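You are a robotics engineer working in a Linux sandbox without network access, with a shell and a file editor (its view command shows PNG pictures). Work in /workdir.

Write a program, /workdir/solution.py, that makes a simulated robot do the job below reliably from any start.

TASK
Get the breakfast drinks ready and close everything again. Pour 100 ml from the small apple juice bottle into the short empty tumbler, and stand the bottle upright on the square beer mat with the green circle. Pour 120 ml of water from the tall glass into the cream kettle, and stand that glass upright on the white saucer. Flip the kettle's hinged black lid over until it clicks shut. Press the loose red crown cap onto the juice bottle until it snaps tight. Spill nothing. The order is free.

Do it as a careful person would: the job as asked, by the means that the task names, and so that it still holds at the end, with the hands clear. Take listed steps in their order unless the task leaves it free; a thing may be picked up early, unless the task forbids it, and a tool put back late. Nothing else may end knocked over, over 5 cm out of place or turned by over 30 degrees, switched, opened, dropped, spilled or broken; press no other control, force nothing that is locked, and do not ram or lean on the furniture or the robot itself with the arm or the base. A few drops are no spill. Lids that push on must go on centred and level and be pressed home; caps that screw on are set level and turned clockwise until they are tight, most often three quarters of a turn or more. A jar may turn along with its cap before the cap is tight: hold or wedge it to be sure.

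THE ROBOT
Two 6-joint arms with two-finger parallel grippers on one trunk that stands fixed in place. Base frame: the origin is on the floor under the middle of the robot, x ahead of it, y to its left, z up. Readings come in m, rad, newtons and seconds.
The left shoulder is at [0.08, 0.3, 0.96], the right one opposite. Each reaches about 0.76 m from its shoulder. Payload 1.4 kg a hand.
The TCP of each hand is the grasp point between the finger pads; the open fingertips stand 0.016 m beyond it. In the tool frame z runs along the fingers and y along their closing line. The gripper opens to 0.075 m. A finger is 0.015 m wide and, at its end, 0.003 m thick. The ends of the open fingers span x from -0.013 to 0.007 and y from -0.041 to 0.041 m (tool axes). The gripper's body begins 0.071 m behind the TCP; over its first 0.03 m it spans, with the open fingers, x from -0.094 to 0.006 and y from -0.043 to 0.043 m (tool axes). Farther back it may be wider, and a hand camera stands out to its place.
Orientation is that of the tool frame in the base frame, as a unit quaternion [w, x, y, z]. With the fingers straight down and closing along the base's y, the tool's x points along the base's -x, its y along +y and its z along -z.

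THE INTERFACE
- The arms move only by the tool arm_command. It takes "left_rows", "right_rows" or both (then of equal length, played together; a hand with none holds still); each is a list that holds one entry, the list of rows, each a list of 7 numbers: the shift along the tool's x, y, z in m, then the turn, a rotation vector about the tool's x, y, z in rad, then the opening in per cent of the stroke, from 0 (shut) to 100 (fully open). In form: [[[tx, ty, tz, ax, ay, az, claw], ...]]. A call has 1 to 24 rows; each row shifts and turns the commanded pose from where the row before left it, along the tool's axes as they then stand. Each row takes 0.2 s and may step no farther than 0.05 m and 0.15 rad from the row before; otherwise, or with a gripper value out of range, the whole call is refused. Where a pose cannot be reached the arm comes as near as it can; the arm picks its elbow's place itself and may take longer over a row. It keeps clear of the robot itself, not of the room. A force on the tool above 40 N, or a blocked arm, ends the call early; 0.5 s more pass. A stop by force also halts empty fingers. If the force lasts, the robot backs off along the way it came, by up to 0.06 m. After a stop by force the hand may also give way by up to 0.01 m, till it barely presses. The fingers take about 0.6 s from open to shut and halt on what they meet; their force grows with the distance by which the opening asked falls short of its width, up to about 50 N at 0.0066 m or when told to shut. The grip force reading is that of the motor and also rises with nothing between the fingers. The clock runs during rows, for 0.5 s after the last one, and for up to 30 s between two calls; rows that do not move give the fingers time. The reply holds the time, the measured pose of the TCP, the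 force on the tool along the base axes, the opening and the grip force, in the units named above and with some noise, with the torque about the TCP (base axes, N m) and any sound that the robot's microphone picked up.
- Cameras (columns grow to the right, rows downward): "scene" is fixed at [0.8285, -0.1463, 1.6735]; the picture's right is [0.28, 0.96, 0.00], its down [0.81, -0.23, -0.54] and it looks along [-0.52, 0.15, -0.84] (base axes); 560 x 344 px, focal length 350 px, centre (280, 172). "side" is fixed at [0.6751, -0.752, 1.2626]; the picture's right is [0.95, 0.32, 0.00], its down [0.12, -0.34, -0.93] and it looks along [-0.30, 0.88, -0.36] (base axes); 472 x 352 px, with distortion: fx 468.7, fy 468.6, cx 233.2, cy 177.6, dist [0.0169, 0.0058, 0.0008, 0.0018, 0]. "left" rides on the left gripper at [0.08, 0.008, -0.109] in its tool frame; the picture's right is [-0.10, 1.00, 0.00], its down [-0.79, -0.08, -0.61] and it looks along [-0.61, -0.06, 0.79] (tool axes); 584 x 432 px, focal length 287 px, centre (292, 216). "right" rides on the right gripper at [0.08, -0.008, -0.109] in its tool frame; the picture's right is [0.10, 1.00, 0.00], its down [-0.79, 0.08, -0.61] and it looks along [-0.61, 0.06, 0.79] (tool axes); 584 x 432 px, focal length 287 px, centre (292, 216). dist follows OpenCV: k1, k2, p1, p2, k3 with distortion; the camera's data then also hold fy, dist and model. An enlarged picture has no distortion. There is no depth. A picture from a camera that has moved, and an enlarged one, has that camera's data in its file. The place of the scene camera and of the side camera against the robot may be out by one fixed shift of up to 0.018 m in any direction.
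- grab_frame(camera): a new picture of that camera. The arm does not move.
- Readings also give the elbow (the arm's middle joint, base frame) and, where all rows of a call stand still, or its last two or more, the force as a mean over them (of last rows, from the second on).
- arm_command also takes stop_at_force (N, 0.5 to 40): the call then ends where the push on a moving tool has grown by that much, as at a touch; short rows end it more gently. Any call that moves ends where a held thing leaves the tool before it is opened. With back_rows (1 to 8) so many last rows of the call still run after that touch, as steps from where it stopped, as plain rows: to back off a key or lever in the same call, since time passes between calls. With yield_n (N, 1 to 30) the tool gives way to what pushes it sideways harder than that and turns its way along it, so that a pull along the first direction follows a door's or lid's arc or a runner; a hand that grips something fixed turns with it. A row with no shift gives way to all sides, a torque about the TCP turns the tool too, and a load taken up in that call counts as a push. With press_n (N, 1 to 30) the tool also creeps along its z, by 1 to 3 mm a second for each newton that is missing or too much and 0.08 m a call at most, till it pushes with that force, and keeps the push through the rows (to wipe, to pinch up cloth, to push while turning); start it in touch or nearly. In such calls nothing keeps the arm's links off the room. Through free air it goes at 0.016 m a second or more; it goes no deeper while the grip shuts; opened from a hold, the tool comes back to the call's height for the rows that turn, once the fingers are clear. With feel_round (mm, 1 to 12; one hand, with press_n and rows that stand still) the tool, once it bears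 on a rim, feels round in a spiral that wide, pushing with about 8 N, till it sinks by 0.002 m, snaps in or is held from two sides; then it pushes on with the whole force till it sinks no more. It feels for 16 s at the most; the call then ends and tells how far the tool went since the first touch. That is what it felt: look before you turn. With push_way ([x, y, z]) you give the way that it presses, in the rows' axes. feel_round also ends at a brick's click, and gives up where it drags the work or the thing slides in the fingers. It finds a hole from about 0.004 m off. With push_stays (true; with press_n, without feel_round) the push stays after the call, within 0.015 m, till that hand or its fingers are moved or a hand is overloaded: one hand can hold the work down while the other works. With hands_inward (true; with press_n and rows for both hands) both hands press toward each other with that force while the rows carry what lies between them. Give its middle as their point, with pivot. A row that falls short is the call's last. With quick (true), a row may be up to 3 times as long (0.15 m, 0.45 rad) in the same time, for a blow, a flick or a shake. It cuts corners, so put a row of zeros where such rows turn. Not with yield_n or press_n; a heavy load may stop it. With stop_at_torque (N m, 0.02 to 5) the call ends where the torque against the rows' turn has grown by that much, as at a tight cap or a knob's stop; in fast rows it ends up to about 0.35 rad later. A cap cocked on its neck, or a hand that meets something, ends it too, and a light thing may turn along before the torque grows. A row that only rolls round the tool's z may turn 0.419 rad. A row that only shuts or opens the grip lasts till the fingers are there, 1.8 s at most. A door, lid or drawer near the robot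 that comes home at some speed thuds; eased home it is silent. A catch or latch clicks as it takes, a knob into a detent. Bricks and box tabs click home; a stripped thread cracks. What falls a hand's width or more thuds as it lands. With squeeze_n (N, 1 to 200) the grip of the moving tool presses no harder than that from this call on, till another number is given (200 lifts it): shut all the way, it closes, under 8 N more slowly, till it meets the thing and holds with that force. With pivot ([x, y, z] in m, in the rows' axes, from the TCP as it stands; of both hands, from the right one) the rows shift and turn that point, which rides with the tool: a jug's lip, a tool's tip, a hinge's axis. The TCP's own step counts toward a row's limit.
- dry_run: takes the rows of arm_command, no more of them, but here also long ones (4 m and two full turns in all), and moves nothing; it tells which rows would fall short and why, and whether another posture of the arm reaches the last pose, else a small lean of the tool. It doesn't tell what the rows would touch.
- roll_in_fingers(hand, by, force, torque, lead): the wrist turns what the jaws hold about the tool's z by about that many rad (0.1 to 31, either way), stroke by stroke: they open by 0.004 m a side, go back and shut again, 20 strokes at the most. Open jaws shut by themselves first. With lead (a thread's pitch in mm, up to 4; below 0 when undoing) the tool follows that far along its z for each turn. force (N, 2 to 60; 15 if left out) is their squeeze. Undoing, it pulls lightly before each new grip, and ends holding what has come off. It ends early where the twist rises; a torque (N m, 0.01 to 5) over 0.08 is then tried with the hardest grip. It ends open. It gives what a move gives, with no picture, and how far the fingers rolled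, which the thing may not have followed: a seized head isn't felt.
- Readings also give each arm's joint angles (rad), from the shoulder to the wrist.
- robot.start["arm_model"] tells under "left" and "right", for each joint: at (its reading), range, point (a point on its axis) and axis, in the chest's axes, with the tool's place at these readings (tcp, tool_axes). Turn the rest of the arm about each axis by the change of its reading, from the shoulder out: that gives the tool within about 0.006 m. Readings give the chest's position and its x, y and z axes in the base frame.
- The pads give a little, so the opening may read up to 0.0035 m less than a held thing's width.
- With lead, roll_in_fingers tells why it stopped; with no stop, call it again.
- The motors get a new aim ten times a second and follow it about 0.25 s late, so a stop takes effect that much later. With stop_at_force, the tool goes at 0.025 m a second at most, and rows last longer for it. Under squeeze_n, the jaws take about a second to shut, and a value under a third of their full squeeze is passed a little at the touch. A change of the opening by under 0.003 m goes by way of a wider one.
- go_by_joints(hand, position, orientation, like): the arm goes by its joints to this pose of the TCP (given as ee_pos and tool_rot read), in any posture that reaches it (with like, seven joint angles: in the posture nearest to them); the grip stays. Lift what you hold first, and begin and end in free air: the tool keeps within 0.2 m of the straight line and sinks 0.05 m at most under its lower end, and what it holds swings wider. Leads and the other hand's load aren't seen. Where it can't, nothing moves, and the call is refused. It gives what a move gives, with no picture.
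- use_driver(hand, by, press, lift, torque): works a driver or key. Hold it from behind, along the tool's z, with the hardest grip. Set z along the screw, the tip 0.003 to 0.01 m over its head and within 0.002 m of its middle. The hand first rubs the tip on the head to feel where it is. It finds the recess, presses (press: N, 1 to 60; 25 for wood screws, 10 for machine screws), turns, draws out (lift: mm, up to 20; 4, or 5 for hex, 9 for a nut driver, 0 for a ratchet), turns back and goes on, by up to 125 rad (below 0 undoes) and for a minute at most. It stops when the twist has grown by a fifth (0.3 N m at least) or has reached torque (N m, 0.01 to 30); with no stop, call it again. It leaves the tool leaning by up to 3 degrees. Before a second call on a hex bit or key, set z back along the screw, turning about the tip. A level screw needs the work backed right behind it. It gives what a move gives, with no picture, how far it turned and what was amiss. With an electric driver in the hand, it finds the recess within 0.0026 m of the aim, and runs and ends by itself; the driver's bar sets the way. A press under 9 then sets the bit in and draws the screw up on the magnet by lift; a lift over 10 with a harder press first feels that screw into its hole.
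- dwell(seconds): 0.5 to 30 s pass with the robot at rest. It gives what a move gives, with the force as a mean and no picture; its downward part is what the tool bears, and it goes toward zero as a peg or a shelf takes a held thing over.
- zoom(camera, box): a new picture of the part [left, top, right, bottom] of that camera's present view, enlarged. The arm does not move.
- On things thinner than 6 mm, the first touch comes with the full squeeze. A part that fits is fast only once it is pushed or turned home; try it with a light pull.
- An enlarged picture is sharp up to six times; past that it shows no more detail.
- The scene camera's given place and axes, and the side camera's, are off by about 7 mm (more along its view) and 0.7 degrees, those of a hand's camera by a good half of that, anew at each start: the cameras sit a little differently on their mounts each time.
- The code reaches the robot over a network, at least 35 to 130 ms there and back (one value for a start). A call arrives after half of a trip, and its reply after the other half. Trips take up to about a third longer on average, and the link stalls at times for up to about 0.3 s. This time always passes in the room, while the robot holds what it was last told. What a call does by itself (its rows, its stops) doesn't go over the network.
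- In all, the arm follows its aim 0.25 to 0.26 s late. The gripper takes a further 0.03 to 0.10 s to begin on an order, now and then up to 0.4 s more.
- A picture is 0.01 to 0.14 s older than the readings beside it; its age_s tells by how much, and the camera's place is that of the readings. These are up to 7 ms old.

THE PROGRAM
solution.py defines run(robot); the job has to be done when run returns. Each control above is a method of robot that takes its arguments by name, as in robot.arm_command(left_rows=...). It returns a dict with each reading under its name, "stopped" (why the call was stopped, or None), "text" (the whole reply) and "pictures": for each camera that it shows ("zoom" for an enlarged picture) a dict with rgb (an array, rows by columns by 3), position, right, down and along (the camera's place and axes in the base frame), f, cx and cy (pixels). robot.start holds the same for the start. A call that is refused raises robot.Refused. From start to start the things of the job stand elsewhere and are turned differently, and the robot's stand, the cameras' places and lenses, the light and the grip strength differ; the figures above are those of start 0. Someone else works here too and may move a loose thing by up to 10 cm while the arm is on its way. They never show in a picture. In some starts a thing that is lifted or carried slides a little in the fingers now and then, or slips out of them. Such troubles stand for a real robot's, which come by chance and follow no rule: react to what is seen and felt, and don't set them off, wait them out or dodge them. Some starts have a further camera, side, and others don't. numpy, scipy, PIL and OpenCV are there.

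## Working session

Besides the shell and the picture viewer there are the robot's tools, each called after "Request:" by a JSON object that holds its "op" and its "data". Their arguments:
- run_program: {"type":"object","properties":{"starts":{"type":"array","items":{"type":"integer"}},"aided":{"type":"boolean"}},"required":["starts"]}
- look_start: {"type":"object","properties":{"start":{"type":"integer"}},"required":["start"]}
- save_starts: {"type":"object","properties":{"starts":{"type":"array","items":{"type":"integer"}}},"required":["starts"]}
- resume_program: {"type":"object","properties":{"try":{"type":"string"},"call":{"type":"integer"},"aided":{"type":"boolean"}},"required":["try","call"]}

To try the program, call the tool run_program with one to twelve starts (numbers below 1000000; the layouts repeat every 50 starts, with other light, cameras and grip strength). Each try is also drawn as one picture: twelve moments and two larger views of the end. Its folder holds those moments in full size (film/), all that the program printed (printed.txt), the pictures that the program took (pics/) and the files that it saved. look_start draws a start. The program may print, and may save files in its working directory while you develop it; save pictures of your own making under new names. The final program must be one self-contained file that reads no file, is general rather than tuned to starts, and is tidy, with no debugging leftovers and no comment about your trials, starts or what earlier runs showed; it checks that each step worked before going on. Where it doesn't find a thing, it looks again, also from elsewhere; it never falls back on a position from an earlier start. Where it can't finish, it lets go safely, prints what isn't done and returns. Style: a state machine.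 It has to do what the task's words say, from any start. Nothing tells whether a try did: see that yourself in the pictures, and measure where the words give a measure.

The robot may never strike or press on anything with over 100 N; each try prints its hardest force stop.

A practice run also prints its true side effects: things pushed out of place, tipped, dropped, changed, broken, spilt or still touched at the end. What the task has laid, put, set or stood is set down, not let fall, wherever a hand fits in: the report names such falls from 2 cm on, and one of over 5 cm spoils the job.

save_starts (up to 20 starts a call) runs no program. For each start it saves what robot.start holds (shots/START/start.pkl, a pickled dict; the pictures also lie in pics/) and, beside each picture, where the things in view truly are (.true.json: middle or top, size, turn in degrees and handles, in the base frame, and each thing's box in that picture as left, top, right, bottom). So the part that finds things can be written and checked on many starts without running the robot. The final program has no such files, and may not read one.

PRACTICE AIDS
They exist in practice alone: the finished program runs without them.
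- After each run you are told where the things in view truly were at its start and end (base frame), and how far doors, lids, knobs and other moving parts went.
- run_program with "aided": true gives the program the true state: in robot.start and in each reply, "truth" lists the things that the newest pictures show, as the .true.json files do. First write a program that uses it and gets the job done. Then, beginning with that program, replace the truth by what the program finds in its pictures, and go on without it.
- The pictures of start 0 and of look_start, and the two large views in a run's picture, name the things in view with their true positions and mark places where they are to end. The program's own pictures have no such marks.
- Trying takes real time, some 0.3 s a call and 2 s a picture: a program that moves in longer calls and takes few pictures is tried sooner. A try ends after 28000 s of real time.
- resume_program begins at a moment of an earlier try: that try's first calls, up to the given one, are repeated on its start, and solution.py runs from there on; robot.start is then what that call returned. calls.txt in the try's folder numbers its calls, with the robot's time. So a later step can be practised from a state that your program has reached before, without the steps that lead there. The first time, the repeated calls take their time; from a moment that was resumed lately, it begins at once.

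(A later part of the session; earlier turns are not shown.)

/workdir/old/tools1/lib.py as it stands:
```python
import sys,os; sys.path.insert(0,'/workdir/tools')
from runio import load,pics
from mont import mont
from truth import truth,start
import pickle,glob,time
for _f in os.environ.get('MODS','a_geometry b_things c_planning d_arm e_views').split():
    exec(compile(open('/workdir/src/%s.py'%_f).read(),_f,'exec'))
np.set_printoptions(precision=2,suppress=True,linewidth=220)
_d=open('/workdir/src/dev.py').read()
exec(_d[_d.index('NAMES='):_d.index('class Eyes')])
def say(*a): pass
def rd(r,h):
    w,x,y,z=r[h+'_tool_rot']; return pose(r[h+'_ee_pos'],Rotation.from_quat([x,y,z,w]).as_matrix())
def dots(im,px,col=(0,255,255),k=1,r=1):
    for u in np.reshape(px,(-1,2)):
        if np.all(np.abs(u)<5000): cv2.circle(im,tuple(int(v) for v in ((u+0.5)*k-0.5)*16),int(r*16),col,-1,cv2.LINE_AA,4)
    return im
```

Request:
{"op": "run_program", "data": {"starts": [132,119,101,105,118,104,108,111,120], "aided": true}}

```text
start 132: the program ran to its end; ended at 155 s after 110 calls; force stops 0; side effects: cocktail glass is still touched; picture: runs/057_start132/film.png
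truly, at the start (base frame, m): apple juice bottle middle [0.622, -0.028, 0.841], turned -157.0 degrees; whisky tumbler middle [0.567, 0.254, 0.79], turned 147.0 degrees; beer mat middle [0.379, 0.164, 0.747], turned 97.0 degrees; highball glass middle [0.503, 0.076, 0.821], turned -108.0 degrees; kettle middle [0.593, -0.207, 0.844], turned -78.0 degrees; left saucer middle [0.38, -0.13, 0.753], turned -155.0 degrees; kettle lid middle [0.598, -0.228, 1.002], turned to 81.8 degrees (shut 0.0, open 82.0); kettle switch middle [0.503, -0.25, 0.768], turned to 0.0 degrees (shut 0.0, open 14.0); crown cap middle [0.35, 0.06, 0.75], turned 90.0 degrees
truly, at the end (base frame, m): apple juice bottle middle [0.622, -0.028, 0.841], turned -157.0 degrees; whisky tumbler middle [0.567, 0.254, 0.79], turned 147.0 degrees; beer mat middle [0.379, 0.164, 0.747], turned 97.0 degrees; highball glass middle [0.377, -0.127, 0.889], turned -88.0 degrees; kettle middle [0.593, -0.207, 0.844], turned -78.0 degrees; left saucer middle [0.38, -0.13, 0.753], turned -155.0 degrees; kettle lid middle [0.598, -0.228, 1.002], turned to 81.8 degrees (shut 0.0, open 82.0); kettle switch middle [0.503, -0.25, 0.768], turned to 0.0 degrees (shut 0.0, open 14.0); crown cap middle [0.35, 0.06, 0.75], turned 90.0 degrees
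truly, parts that move: kettle lid turns from 0 (shut) to 82 (open) degrees: 81.8 at the start, 81.8 to 81.8 on the way, 81.8 at the end; kettle switch turns from 0 (shut) to 14 (open) degrees: 0 at the start, 0 to 0 on the way, 0 at the end

start 119: the program ran to its end; ended at 151 s after 110 calls; force stops 0; side effects: cocktail glass is still touched; picture: runs/057_start119/film.png
truly, at the start (base frame, m): apple juice bottle middle [0.476, 0.159, 0.841], turned 57.0 degrees; whisky tumbler middle [0.538, 0.264, 0.79], turned -92.0 degrees; beer mat middle [0.275, 0.204, 0.747], turned -55.0 degrees; highball glass middle [0.312, -0.047, 0.821], turned 142.0 degrees; kettle middle [0.563, -0.166, 0.844], turned -14.0 degrees; left saucer middle [0.281, -0.238, 0.753], turned 167.0 degrees; kettle lid middle [0.584, -0.171, 1.002], turned to 81.8 degrees (shut 0.0, open 82.0); kettle switch middle [0.563, -0.266, 0.768], turned to 0.0 degrees (shut 0.0, open 14.0); crown cap middle [0.3, 0.06, 0.75], turned 90.0 degrees; table menu middle [0.77, 0.14, 0.816], turned -90.0 degrees
truly, at the end (base frame, m): apple juice bottle middle [0.476, 0.159, 0.841], turned 57.0 degrees; whisky tumbler middle [0.538, 0.264, 0.79], turned -92.0 degrees; beer mat middle [0.275, 0.204, 0.747], turned -55.0 degrees; highball glass middle [0.282, -0.24, 0.885], turned 126.0 degrees; kettle middle [0.563, -0.166, 0.844], turned -14.0 degrees; left saucer middle [0.281, -0.238, 0.753], turned 167.0 degrees; kettle lid middle [0.584, -0.171, 1.002], turned to 81.8 degrees (shut 0.0, open 82.0); kettle switch middle [0.563, -0.266, 0.768], turned to 0.0 degrees (shut 0.0, open 14.0); crown cap middle [0.3, 0.06, 0.75], turned 90.0 degrees
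truly, parts that move: kettle lid turns from 0 (shut) to 82 (open) degrees: 81.8 at the start, 81.8 to 81.8 on the way, 81.8 at the end; kettle switch turns from 0 (shut) to 14 (open) degrees: 0 at the start, 0 to 0 on the way, 0 at the end

start 101: the program ran to its end; ended at 267 s after 187 calls; force stops 0; side effects: spilled 8 ml or g; cocktail glass is still touched; something was spilt; picture: runs/057_start101/film.png
truly, at the start (base frame, m): apple juice bottle middle [0.444, 0.188, 0.841], turned -75.0 degrees; whisky tumbler middle [0.571, 0.162, 0.79], turned 123.0 degrees; beer mat middle [0.416, 0.303, 0.747], turned -80.0 degrees; highball glass middle [0.545, 0.047, 0.821], turned -138.0 degrees; kettle middle [0.553, -0.143, 0.844], turned 23.0 degrees; left saucer middle [0.281, -0.187, 0.753], turned -2.0 degrees; kettle lid middle [0.573, -0.134, 1.002], turned to 81.8 degrees (shut 0.0, open 82.0); crown cap middle [0.3, 0.11, 0.75], turned 90.0 degrees; kettle switch middle [0.613, -0.222, 0.768], turned to 0.0 degrees (shut 0.0, open 14.0); table menu middle [0.77, 0.19, 0.816], turned -90.0 degrees
truly, at the end (base frame, m): apple juice bottle middle [0.444, 0.188, 0.841], turned -75.0 degrees; whisky tumbler middle [0.571, 0.162, 0.79], turned 123.0 degrees; beer mat middle [0.416, 0.303, 0.747], turned -80.0 degrees; highball glass middle [0.278, -0.186, 0.895], turned 151.0 degrees; kettle middle [0.553, -0.143, 0.844], turned 23.0 degrees; left saucer middle [0.281, -0.187, 0.753], turned -2.0 degrees; kettle lid middle [0.573, -0.134, 1.002], turned to 81.8 degrees (shut 0.0, open 82.0); crown cap middle [0.3, 0.11, 0.75], turned 90.0 degrees; kettle switch middle [0.613, -0.222, 0.768], turned to 0.0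 degrees (shut 0.0, open 14.0)
truly, parts that move: kettle lid turns from 0 (shut) to 82 (open) degrees: 81.8 at the start, 81.8 to 81.8 on the way, 81.8 at the end; kettle switch turns from 0 (shut) to 14 (open) degrees: 0 at the start, 0 to 0 on the way, 0 at the end

start 105: the program ran to its end; ended at 154 s after 108 calls; force stops 0; side effects: cocktail glass is still touched; picture: runs/057_start105/film.png
truly, at the start (base frame, m): apple juice bottle middle [0.667, 0.086, 0.841], turned 19.0 degrees; whisky tumbler middle [0.694, 0.211, 0.79], turned -106.0 degrees; beer mat middle [0.486, 0.241, 0.747], turned -104.0 degrees; highball glass middle [0.537, 0.128, 0.821], turned 74.0 degrees; kettle middle [0.621, -0.121, 0.844], turned 128.0 degrees; left saucer middle [0.322, -0.082, 0.753], turned 18.0 degrees; kettle lid middle [0.607, -0.104, 1.002], turned to 81.8 degrees (shut 0.0, open 82.0); crown cap middle [0.35, 0.11, 0.75], turned 90.0 degrees; kettle switch middle [0.683, -0.043, 0.768], turned to 0.0 degrees (shut 0.0, open 14.0); table menu middle [0.82, 0.19, 0.816], turned -90.0 degrees
truly, at the end (base frame, m): apple juice bottle middle [0.667, 0.086, 0.841], turned 19.0 degrees; whisky tumbler middle [0.694, 0.211, 0.79], turned -106.0 degrees; beer mat middle [0.486, 0.241, 0.747], turned -104.0 degrees; highball glass middle [0.319, -0.079, 0.889], turned 108.0 degrees; kettle middle [0.621, -0.121, 0.844], turned 128.0 degrees; left saucer middle [0.322, -0.082, 0.753], turned 18.0 degrees; kettle lid middle [0.607, -0.104, 1.002], turned to 81.8 degrees (shut 0.0, open 82.0); crown cap middle [0.35, 0.11, 0.75], turned 90.0 degrees; kettle switch middle [0.683, -0.043, 0.768], turned to 0.0 degrees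 (shut 0.0, open 14.0)
truly, parts that move: kettle lid turns from 0 (shut) to 82 (open) degrees: 81.8 at the start, 81.8 to 81.8 on the way, 81.8 at the end; kettle switch turns from 0 (shut) to 14 (open) degrees: 0 at the start, 0 to 0 on the way, 0 at the end

start 118: the program ran to its end; ended at 180 s after 118 calls; force stops 0; side effects: cocktail glass is still touched; picture: runs/057_start118/film.png
truly, at the start (base frame, m): apple juice bottle middle [0.711, 0.077, 0.841], turned -147.0 degrees; whisky tumbler middle [0.739, 0.274, 0.79], turned -124.0 degrees; beer mat middle [0.453, 0.306, 0.747], turned 37.0 degrees; highball glass middle [0.474, 0.08, 0.821], turned 174.0 degrees; kettle middle [0.629, -0.091, 0.844], turned -158.0 degrees; left saucer middle [0.369, -0.196, 0.753], turned -69.0 degrees; kettle lid middle [0.609, -0.099, 1.002], turned to 81.8 degrees (shut 0.0, open 82.0); crown cap middle [0.4, 0.11, 0.75], turned 90.0 degrees; kettle switch middle [0.571, -0.01, 0.768], turned to 0.0 degrees (shut 0.0, open 14.0)
truly, at the end (base frame, m): apple juice bottle middle [0.711, 0.077, 0.841], turned -147.0 degrees; whisky tumbler middle [0.739, 0.274, 0.79], turned -124.0 degrees; beer mat middle [0.453, 0.306, 0.747], turned 37.0 degrees; highball glass middle [0.368, -0.196, 0.891], turned 110.0 degrees; kettle middle [0.629, -0.091, 0.844], turned -158.0 degrees; left saucer middle [0.369, -0.196, 0.753], turned -69.0 degrees; kettle lid middle [0.609, -0.099, 1.002], turned to 81.8 degrees (shut 0.0, open 82.0); kettle switch middle [0.571, -0.01, 0.768], turned to 0.0 degrees (shut 0.0, open 14.0); crown cap middle [0.4, 0.11, 0.75], turned 90.0 degrees
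truly, parts that move: kettle lid turns from 0 (shut) to 82 (open) degrees: 81.8 at the start, 81.8 to 81.8 on the way, 81.8 at the end; kettle switch turns from 0 (shut) to 14 (open) degrees: 0 at the start, 0 to 0 on the way, 0 at the end

start 104: the program ran to its end; ended at 150 s after 110 calls; force stops 0; side effects: cocktail glass is still touched; picture: runs/057_start104/film.png
truly, at the start (base frame, m): apple juice bottle middle [0.662, 0.174, 0.841], turned -105.0 degrees; whisky tumbler middle [0.779, 0.357, 0.79], turned -105.0 degrees; beer mat middle [0.466, 0.363, 0.747], turned -87.0 degrees; highball glass middle [0.531, 0.093, 0.821], turned -111.0 degrees; kettle middle [0.623, -0.1, 0.844], turned -94.0 degrees; left saucer middle [0.376, -0.077, 0.753], turned 61.0 degrees; kettle lid middle [0.622, -0.122, 1.002], turned to 81.8 degrees (shut 0.0, open 82.0); crown cap middle [0.4, 0.16, 0.75], turned 90.0 degrees; kettle switch middle [0.525, -0.118, 0.768], turned to 0.0 degrees (shut 0.0, open 14.0)
truly, at the end (base frame, m): apple juice bottle middle [0.662, 0.174, 0.841], turned -105.0 degrees; whisky tumbler middle [0.779, 0.357, 0.79], turned -105.0 degrees; beer mat middle [0.466, 0.363, 0.747], turned -87.0 degrees; highball glass middle [0.377, -0.079, 0.889], turned -156.0 degrees; kettle middle [0.623, -0.1, 0.844], turned -94.0 degrees; left saucer middle [0.376, -0.077, 0.753], turned 61.0 degrees; kettle lid middle [0.622, -0.122, 1.002], turned to 81.8 degrees (shut 0.0, open 82.0); kettle switch middle [0.525, -0.118, 0.768], turned to 0.0 degrees (shut 0.0, open 14.0); crown cap middle [0.4, 0.16, 0.75], turned 90.0 degrees
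truly, parts that move: kettle lid turns from 0 (shut) to 82 (open) degrees: 81.8 at the start, 81.8 to 81.8 on the way, 81.8 at the end; kettle switch turns from 0 (shut) to 14 (open) degrees: 0 at the start, 0 to 0 on the way, 0 at the end

start 108: the program ran to its end; ended at 151 s after 108 calls; force stops 0; side effects: cocktail glass is still touched; picture: runs/057_start108/film.png
truly, at the start (base frame, m): apple juice bottle middle [0.673, 0.133, 0.841], turned -159.0 degrees; whisky tumbler middle [0.628, 0.272, 0.79], turned 112.0 degrees; beer mat middle [0.421, 0.262, 0.747], turned 117.0 degrees; highball glass middle [0.395, -0.008, 0.821], turned 30.0 degrees; kettle middle [0.595, -0.08, 0.844], turned 90.0 degrees; left saucer middle [0.431, -0.208, 0.753], turned -103.0 degrees; kettle lid middle [0.594, -0.058, 1.002], turned to 81.8 degrees (shut 0.0, open 82.0); crown cap middle [0.4, 0.11, 0.75], turned 90.0 degrees; kettle switch middle [0.691, -0.055, 0.768], turned to 0.0 degrees (shut 0.0, open 14.0)
truly, at the end (base frame, m): apple juice bottle middle [0.673, 0.133, 0.841], turned -159.0 degrees; whisky tumbler middle [0.628, 0.272, 0.79], turned 112.0 degrees; beer mat middle [0.421, 0.262, 0.747], turned 117.0 degrees; highball glass middle [0.433, -0.214, 0.888], turned -41.0 degrees; kettle middle [0.595, -0.08, 0.844], turned 90.0 degrees; left saucer middle [0.431, -0.208, 0.753], turned -103.0 degrees; kettle lid middle [0.594, -0.058, 1.002], turned to 81.8 degrees (shut 0.0, open 82.0); kettle switch middle [0.691, -0.055, 0.768], turned to 0.0 degrees (shut 0.0, open 14.0); crown cap middle [0.4, 0.11, 0.75], turned 90.0 degrees
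truly, parts that move: kettle lid turns from 0 (shut) to 82 (open) degrees: 81.8 at the start, 81.8 to 81.8 on the way, 81.8 at the end; kettle switch turns from 0 (shut) to 14 (open) degrees: 0 at the start, 0 to 0 on the way, 0 at the end

start 111: the program ran to its end; ended at 258 s after 186 calls; force stops 0; side effects: cocktail glass is still touched; picture: runs/057_start111/film.png
truly, at the start (base frame, m): apple juice bottle middle [0.638, 0.044, 0.841], turned 31.0 degrees; whisky tumbler middle [0.649, 0.308, 0.79], turned -167.0 degrees; beer mat middle [0.405, 0.301, 0.747], turned 19.0 degrees; highball glass middle [0.461, 0.061, 0.821], turned 103.0 degrees; kettle middle [0.6, -0.177, 0.844], turned -11.0 degrees; left saucer middle [0.331, -0.001, 0.753], turned 154.0 degrees; kettle lid middle [0.621, -0.181, 1.002], turned to 81.8 degrees (shut 0.0, open 82.0); crown cap middle [0.35, 0.11, 0.75], turned 90.0 degrees; kettle switch middle [0.604, -0.277, 0.768], turned to 0.0 degrees (shut 0.0, open 14.0); table menu middle [0.82, 0.19, 0.816], turned -90.0 degrees
truly, at the end (base frame, m): apple juice bottle middle [0.638, 0.044, 0.841], turned 31.0 degrees; whisky tumbler middle [0.649, 0.308, 0.79], turned -167.0 degrees; beer mat middle [0.405, 0.301, 0.747], turned 19.0 degrees; highball glass middle [0.342, -0.082, 0.888], turned 98.0 degrees; kettle middle [0.6, -0.177, 0.844], turned -11.0 degrees; left saucer middle [0.342, -0.081, 0.753], turned 153.0 degrees; kettle lid middle [0.621, -0.181, 1.002], turned to 81.8 degrees (shut 0.0, open 82.0); crown cap middle [0.35, 0.11, 0.75], turned 90.0 degrees; kettle switch middle [0.604, -0.277, 0.768], turned to 0.0 degrees (shut 0.0, open 14.0)
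truly, parts that move: kettle lid turns from 0 (shut) to 82 (open) degrees: 81.8 at the start, 81.8 to 81.8 on the way, 81.8 at the end; kettle switch turns from 0 (shut) to 14 (open) degrees: 0 at the start, 0 to 0 on the way, 0 at the end

start 120: the program ran to its end; ended at 156 s after 108 calls; force stops 0; side effects: cocktail glass is still touched; picture: runs/057_start120/film.png
truly, at the start (base frame, m): apple juice bottle middle [0.451, 0.236, 0.841], turned 87.0 degrees; whisky tumbler middle [0.605, 0.25, 0.79], turned 67.0 degrees; beer mat middle [0.336, 0.315, 0.747], turned -144.0 degrees; highball glass middle [0.48, 0.051, 0.821], turned 131.0 degrees; kettle middle [0.64, -0.093, 0.844], turned -103.0 degrees; left saucer middle [0.323, -0.026, 0.753], turned -5.0 degrees; kettle lid middle [0.636, -0.114, 1.002], turned to 81.8 degrees (shut 0.0, open 82.0); crown cap middle [0.35, 0.11, 0.75], turned 90.0 degrees; kettle switch middle [0.541, -0.095, 0.768], turned to 0.0 degrees (shut 0.0, open 14.0)
truly, at the end (base frame, m): apple juice bottle middle [0.451, 0.236, 0.841], turned 87.0 degrees; whisky tumbler middle [0.605, 0.25, 0.79], turned 67.0 degrees; beer mat middle [0.336, 0.315, 0.747], turned -144.0 degrees; highball glass middle [0.319, -0.027, 0.888], turned 101.0 degrees; kettle middle [0.64, -0.093, 0.844], turned -103.0 degrees; left saucer middle [0.323, -0.026, 0.753], turned -5.0 degrees; kettle lid middle [0.636, -0.114, 1.002], turned to 81.8 degrees (shut 0.0, open 82.0); crown cap middle [0.35, 0.11, 0.75], turned 90.0 degrees; kettle switch middle [0.541, -0.095, 0.768], turned to 0.0 degrees (shut 0.0, open 14.0)
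truly, parts that move: kettle lid turns from 0 (shut) to 82 (open) degrees: 81.8 at the start, 81.8 to 81.8 on the way, 81.8 at the end; kettle switch turns from 0 (shut) to 14 (open) degrees: 0 at the start, 0 to 0 on the way, 0 at the end
```

```bash
cd /workdir; python3 /tmp/w7.py '057_*'
```

```text
101 l10 [ 59. -89.] [58.4, 12.2] ["[5.8, 1.1, 0.3, 'tilt 54.0/54']", "[3.5, -1.2, -1.6, 'tilt 65.9/66']"] ['84.5', '174.7']
104 l10 [-126.   90.] [58.0, -23.2] ["[-2.3, 1.0, 0.3, 'tilt 53.9/54']", "[-2.4, 0.9, 0.7, 'tilt 65.7/66']"] ['92.0', '121.8']
105 r10 [102. -88.] [152.4, 0.1] ["[-1.9, -1.3, -2.6, 'tilt 54.0/54']", "[-1.9, -0.1, -1.6, 'tilt 65.5/65']"] ['89.2', '120.1']
108 r10 [132. -90.] [58.3, 5.0] ["[-4.9, -2.3, -4.6, 'tilt 54.0/54']", "[-4.5, -3.1, -4.8, 'tilt 65.7/66']"] ['90.9', '119.0']
111 l10 [ 42. -91.] [57.2, 12.2] ["[1.2, 4.8, 2.9, 'tilt 54.2/54']", "[1.0, 5.0, 3.0, 'tilt 65.6/65']"] ['90.3', '112.1', '125.8']
118 r10 [-58.  90.] [166.4, -3.2] ["[2.8, -3.5, -1.9, 'tilt 54.0/54']", "[3.2, -2.5, -3.5, 'tilt 65.6/66']"] ['92.6', '127.5']
119 l10 [ 55. -90.] [52.3, 19.1] ["[1.3, 3.4, 1.4, 'tilt 54.1/54']", "[1.6, 2.3, 1.7, 'tilt 66.3/66']"] ['89.7', '123.4']
120 l10 [-122.   89.] [68.2, -19.9] ["[-0.7, -0.4, -1.8, 'tilt 54.0/54']", "[-1.6, -2.6, -2.2, 'tilt 65.6/66']"] ['89.1', '120.1']
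132 r10 [-115.   89.] [72.3, -3.6] ["[0.4, 3.1, -4.2, 'tilt 54.2/55']", "[-0.4, 3.6, -4.0, 'tilt 66.2/67']"] ['98.9', '117.8']
```

View /workdir/view/m.png

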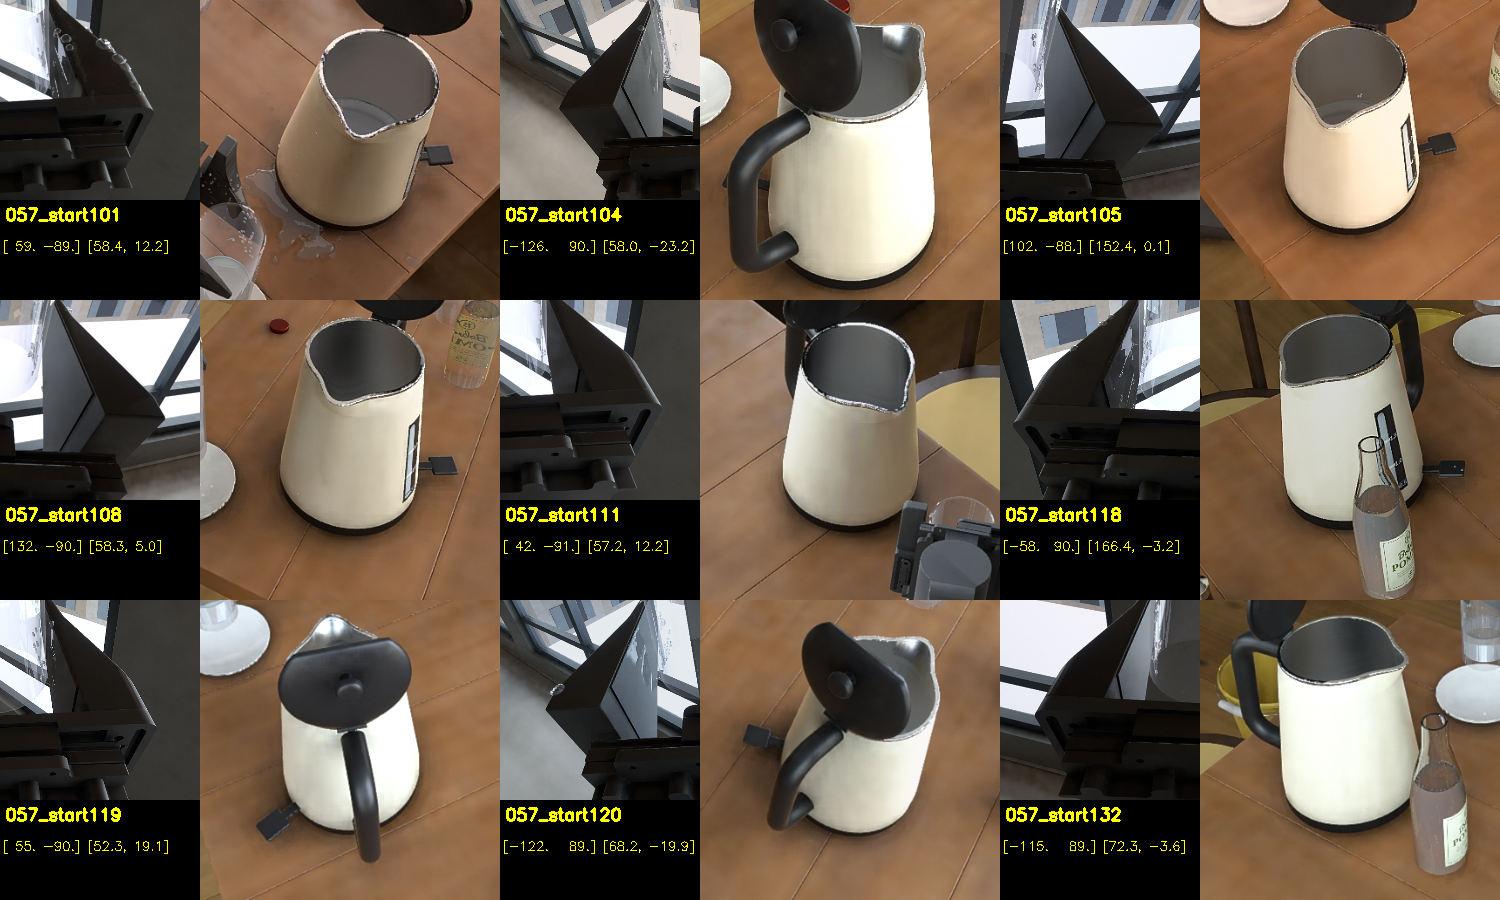

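```bash
cd /workdir; ls; ls src; wc src/*.py; grep -E "plan|PULSE|POURED|grip | ready|TROUBLE" runs/057_start101/out.txt | cut -c1-260 | head -50
```

```text
__pycache__
old
pics
runs
shots
snaps
solution.py
src
start0
tools
view
a_geometry.py
audit.py
b_things.py
c_planning.py
d_arm.py
dev.py
devbase.py
e_views.py
exp1.py
exp10.py
exp11.py
exp12.py
exp13.py
exp14.py
exp15.py
exp16.py
exp17.py
exp18.py
exp19.py
exp2.py
exp20.py
exp21.py
exp3.py
exp4.py
exp5.py
exp6.py
exp7.py
exp8.py
exp9.py
exp_arm.py
f_finding.py
g_table.py
h_job.py
kin.py
ref.py
restore.py
stray.py
   185   1120   8657 src/a_geometry.py
    35     84   1930 src/audit.py
   124    759   6100 src/b_things.py
   333   2257  18403 src/c_planning.py
   187    903   8431 src/d_arm.py
    66    355   4181 src/dev.py
    52    164   2900 src/devbase.py
   170   1149   9174 src/e_views.py
    44    106   2385 src/exp1.py
    34    118   2712 src/exp10.py
    34    112   2447 src/exp11.py
    20    115   1236 src/exp12.py
    25     40   1062 src/exp13.py
    26     52   1400 src/exp14.py
    10     16    434 src/exp15.py
    13     35    645 src/exp16.py
    13     21    545 src/exp17.py
    13     25    477 src/exp18.py
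    21     44    966 src/exp19.py
    24     57   1094 src/exp2.py
    18     46   1183 src/exp20.py
    19     40    649 src/exp21.py
    15     27    761 src/exp3.py
    45    133   3218 src/exp4.py
    65    204   4854 src/exp5.py
    11     37    830 src/exp6.py
    32    100   2285 src/exp7.py
    21     84   1766 src/exp8.py
    43    159   3501 src/exp9.py
    60    287   3195 src/exp_arm.py
   176   1222   9681 src/f_finding.py
   268   1745  15828 src/g_table.py
   534   2613  26213 src/h_job.py
    60    139   2679 src/kin.py
    15     30    594 src/ref.py
    14     39    864 src/restore.py
    19     51   1215 src/stray.py
  2844  14488 154495 total
[53]    plan glass left [31.6] [4.9, 0.0, 109.1] pitch 10
[70]       grip glass  swing 0 slide 0 q 0.50 seen 0.65 err [1.5, 1.6, -0.1, 'tilt 0.2/1']
[73]    pour plan [31.3] way/turn [ 59. -89.] [58.4, 12.2]
[81]    before ready: tool err [-0.1, -0.0, 7.5] tilt miss -0.05
[82]    ready: tool err [-1.6, -1.1, -0.4] tilt miss 0.02 true err [5.8, 1.1, 0.3, 'tilt 54.0/54']
[82]    PULSE glass start 54.0 peak 79.01 rows 23 error 0.00 expect 90.0 from 195.7
[86]       grip glass  swing -2 slide 0 q 0.34 seen 0.62 err [5.9, -3.4, 4.5, 'tilt 2.4/4']
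[92]    stand plan [34.8]
[94]       grip glass  swing -2 slide 0 q 0.38 seen 0.74 err [2.7, -7.3, 6.0, 'tilt 2.6/6']
[131]    POURED glass 84.5 (expected 90.0) error now -0.50
[132]    plan glass left [31.7] [4.9, 0.0, 109.1] pitch 10
[146]       grip glass  swing 0 slide 0 q 0.48 seen 0.65 err [1.6, -1.3, -0.7, 'tilt 0.4/1']
[149]    pour plan [30.9] way/turn [ 59. -89.] [56.6, 15.8]
[159]    before ready: tool err [0.3, -0.7, 7.3] tilt miss 0.15
[160]    ready: tool err [-1.0, -0.6, -0.7] tilt miss 0.32 true err [3.5, -1.2, -1.6, 'tilt 65.9/66']
[160]    PULSE glass start 65.5 peak 83.12 rows 13 error -0.50 expect 35.5 from 111.2
[163]       grip glass  swing 0 slide 0 q 0.55 seen 0.65 err [3.5, -0.9, -0.9, 'tilt 0.4/1']
[169]    stand plan [34.4]
[171]       grip glass  swing 0 slide 0 q 0.52 seen 0.71 err [0.4, -1.8, -2.3, 'tilt 0.5/1']
[179]    POURED glass 174.7 (expected 120.0) error now 0.55
```

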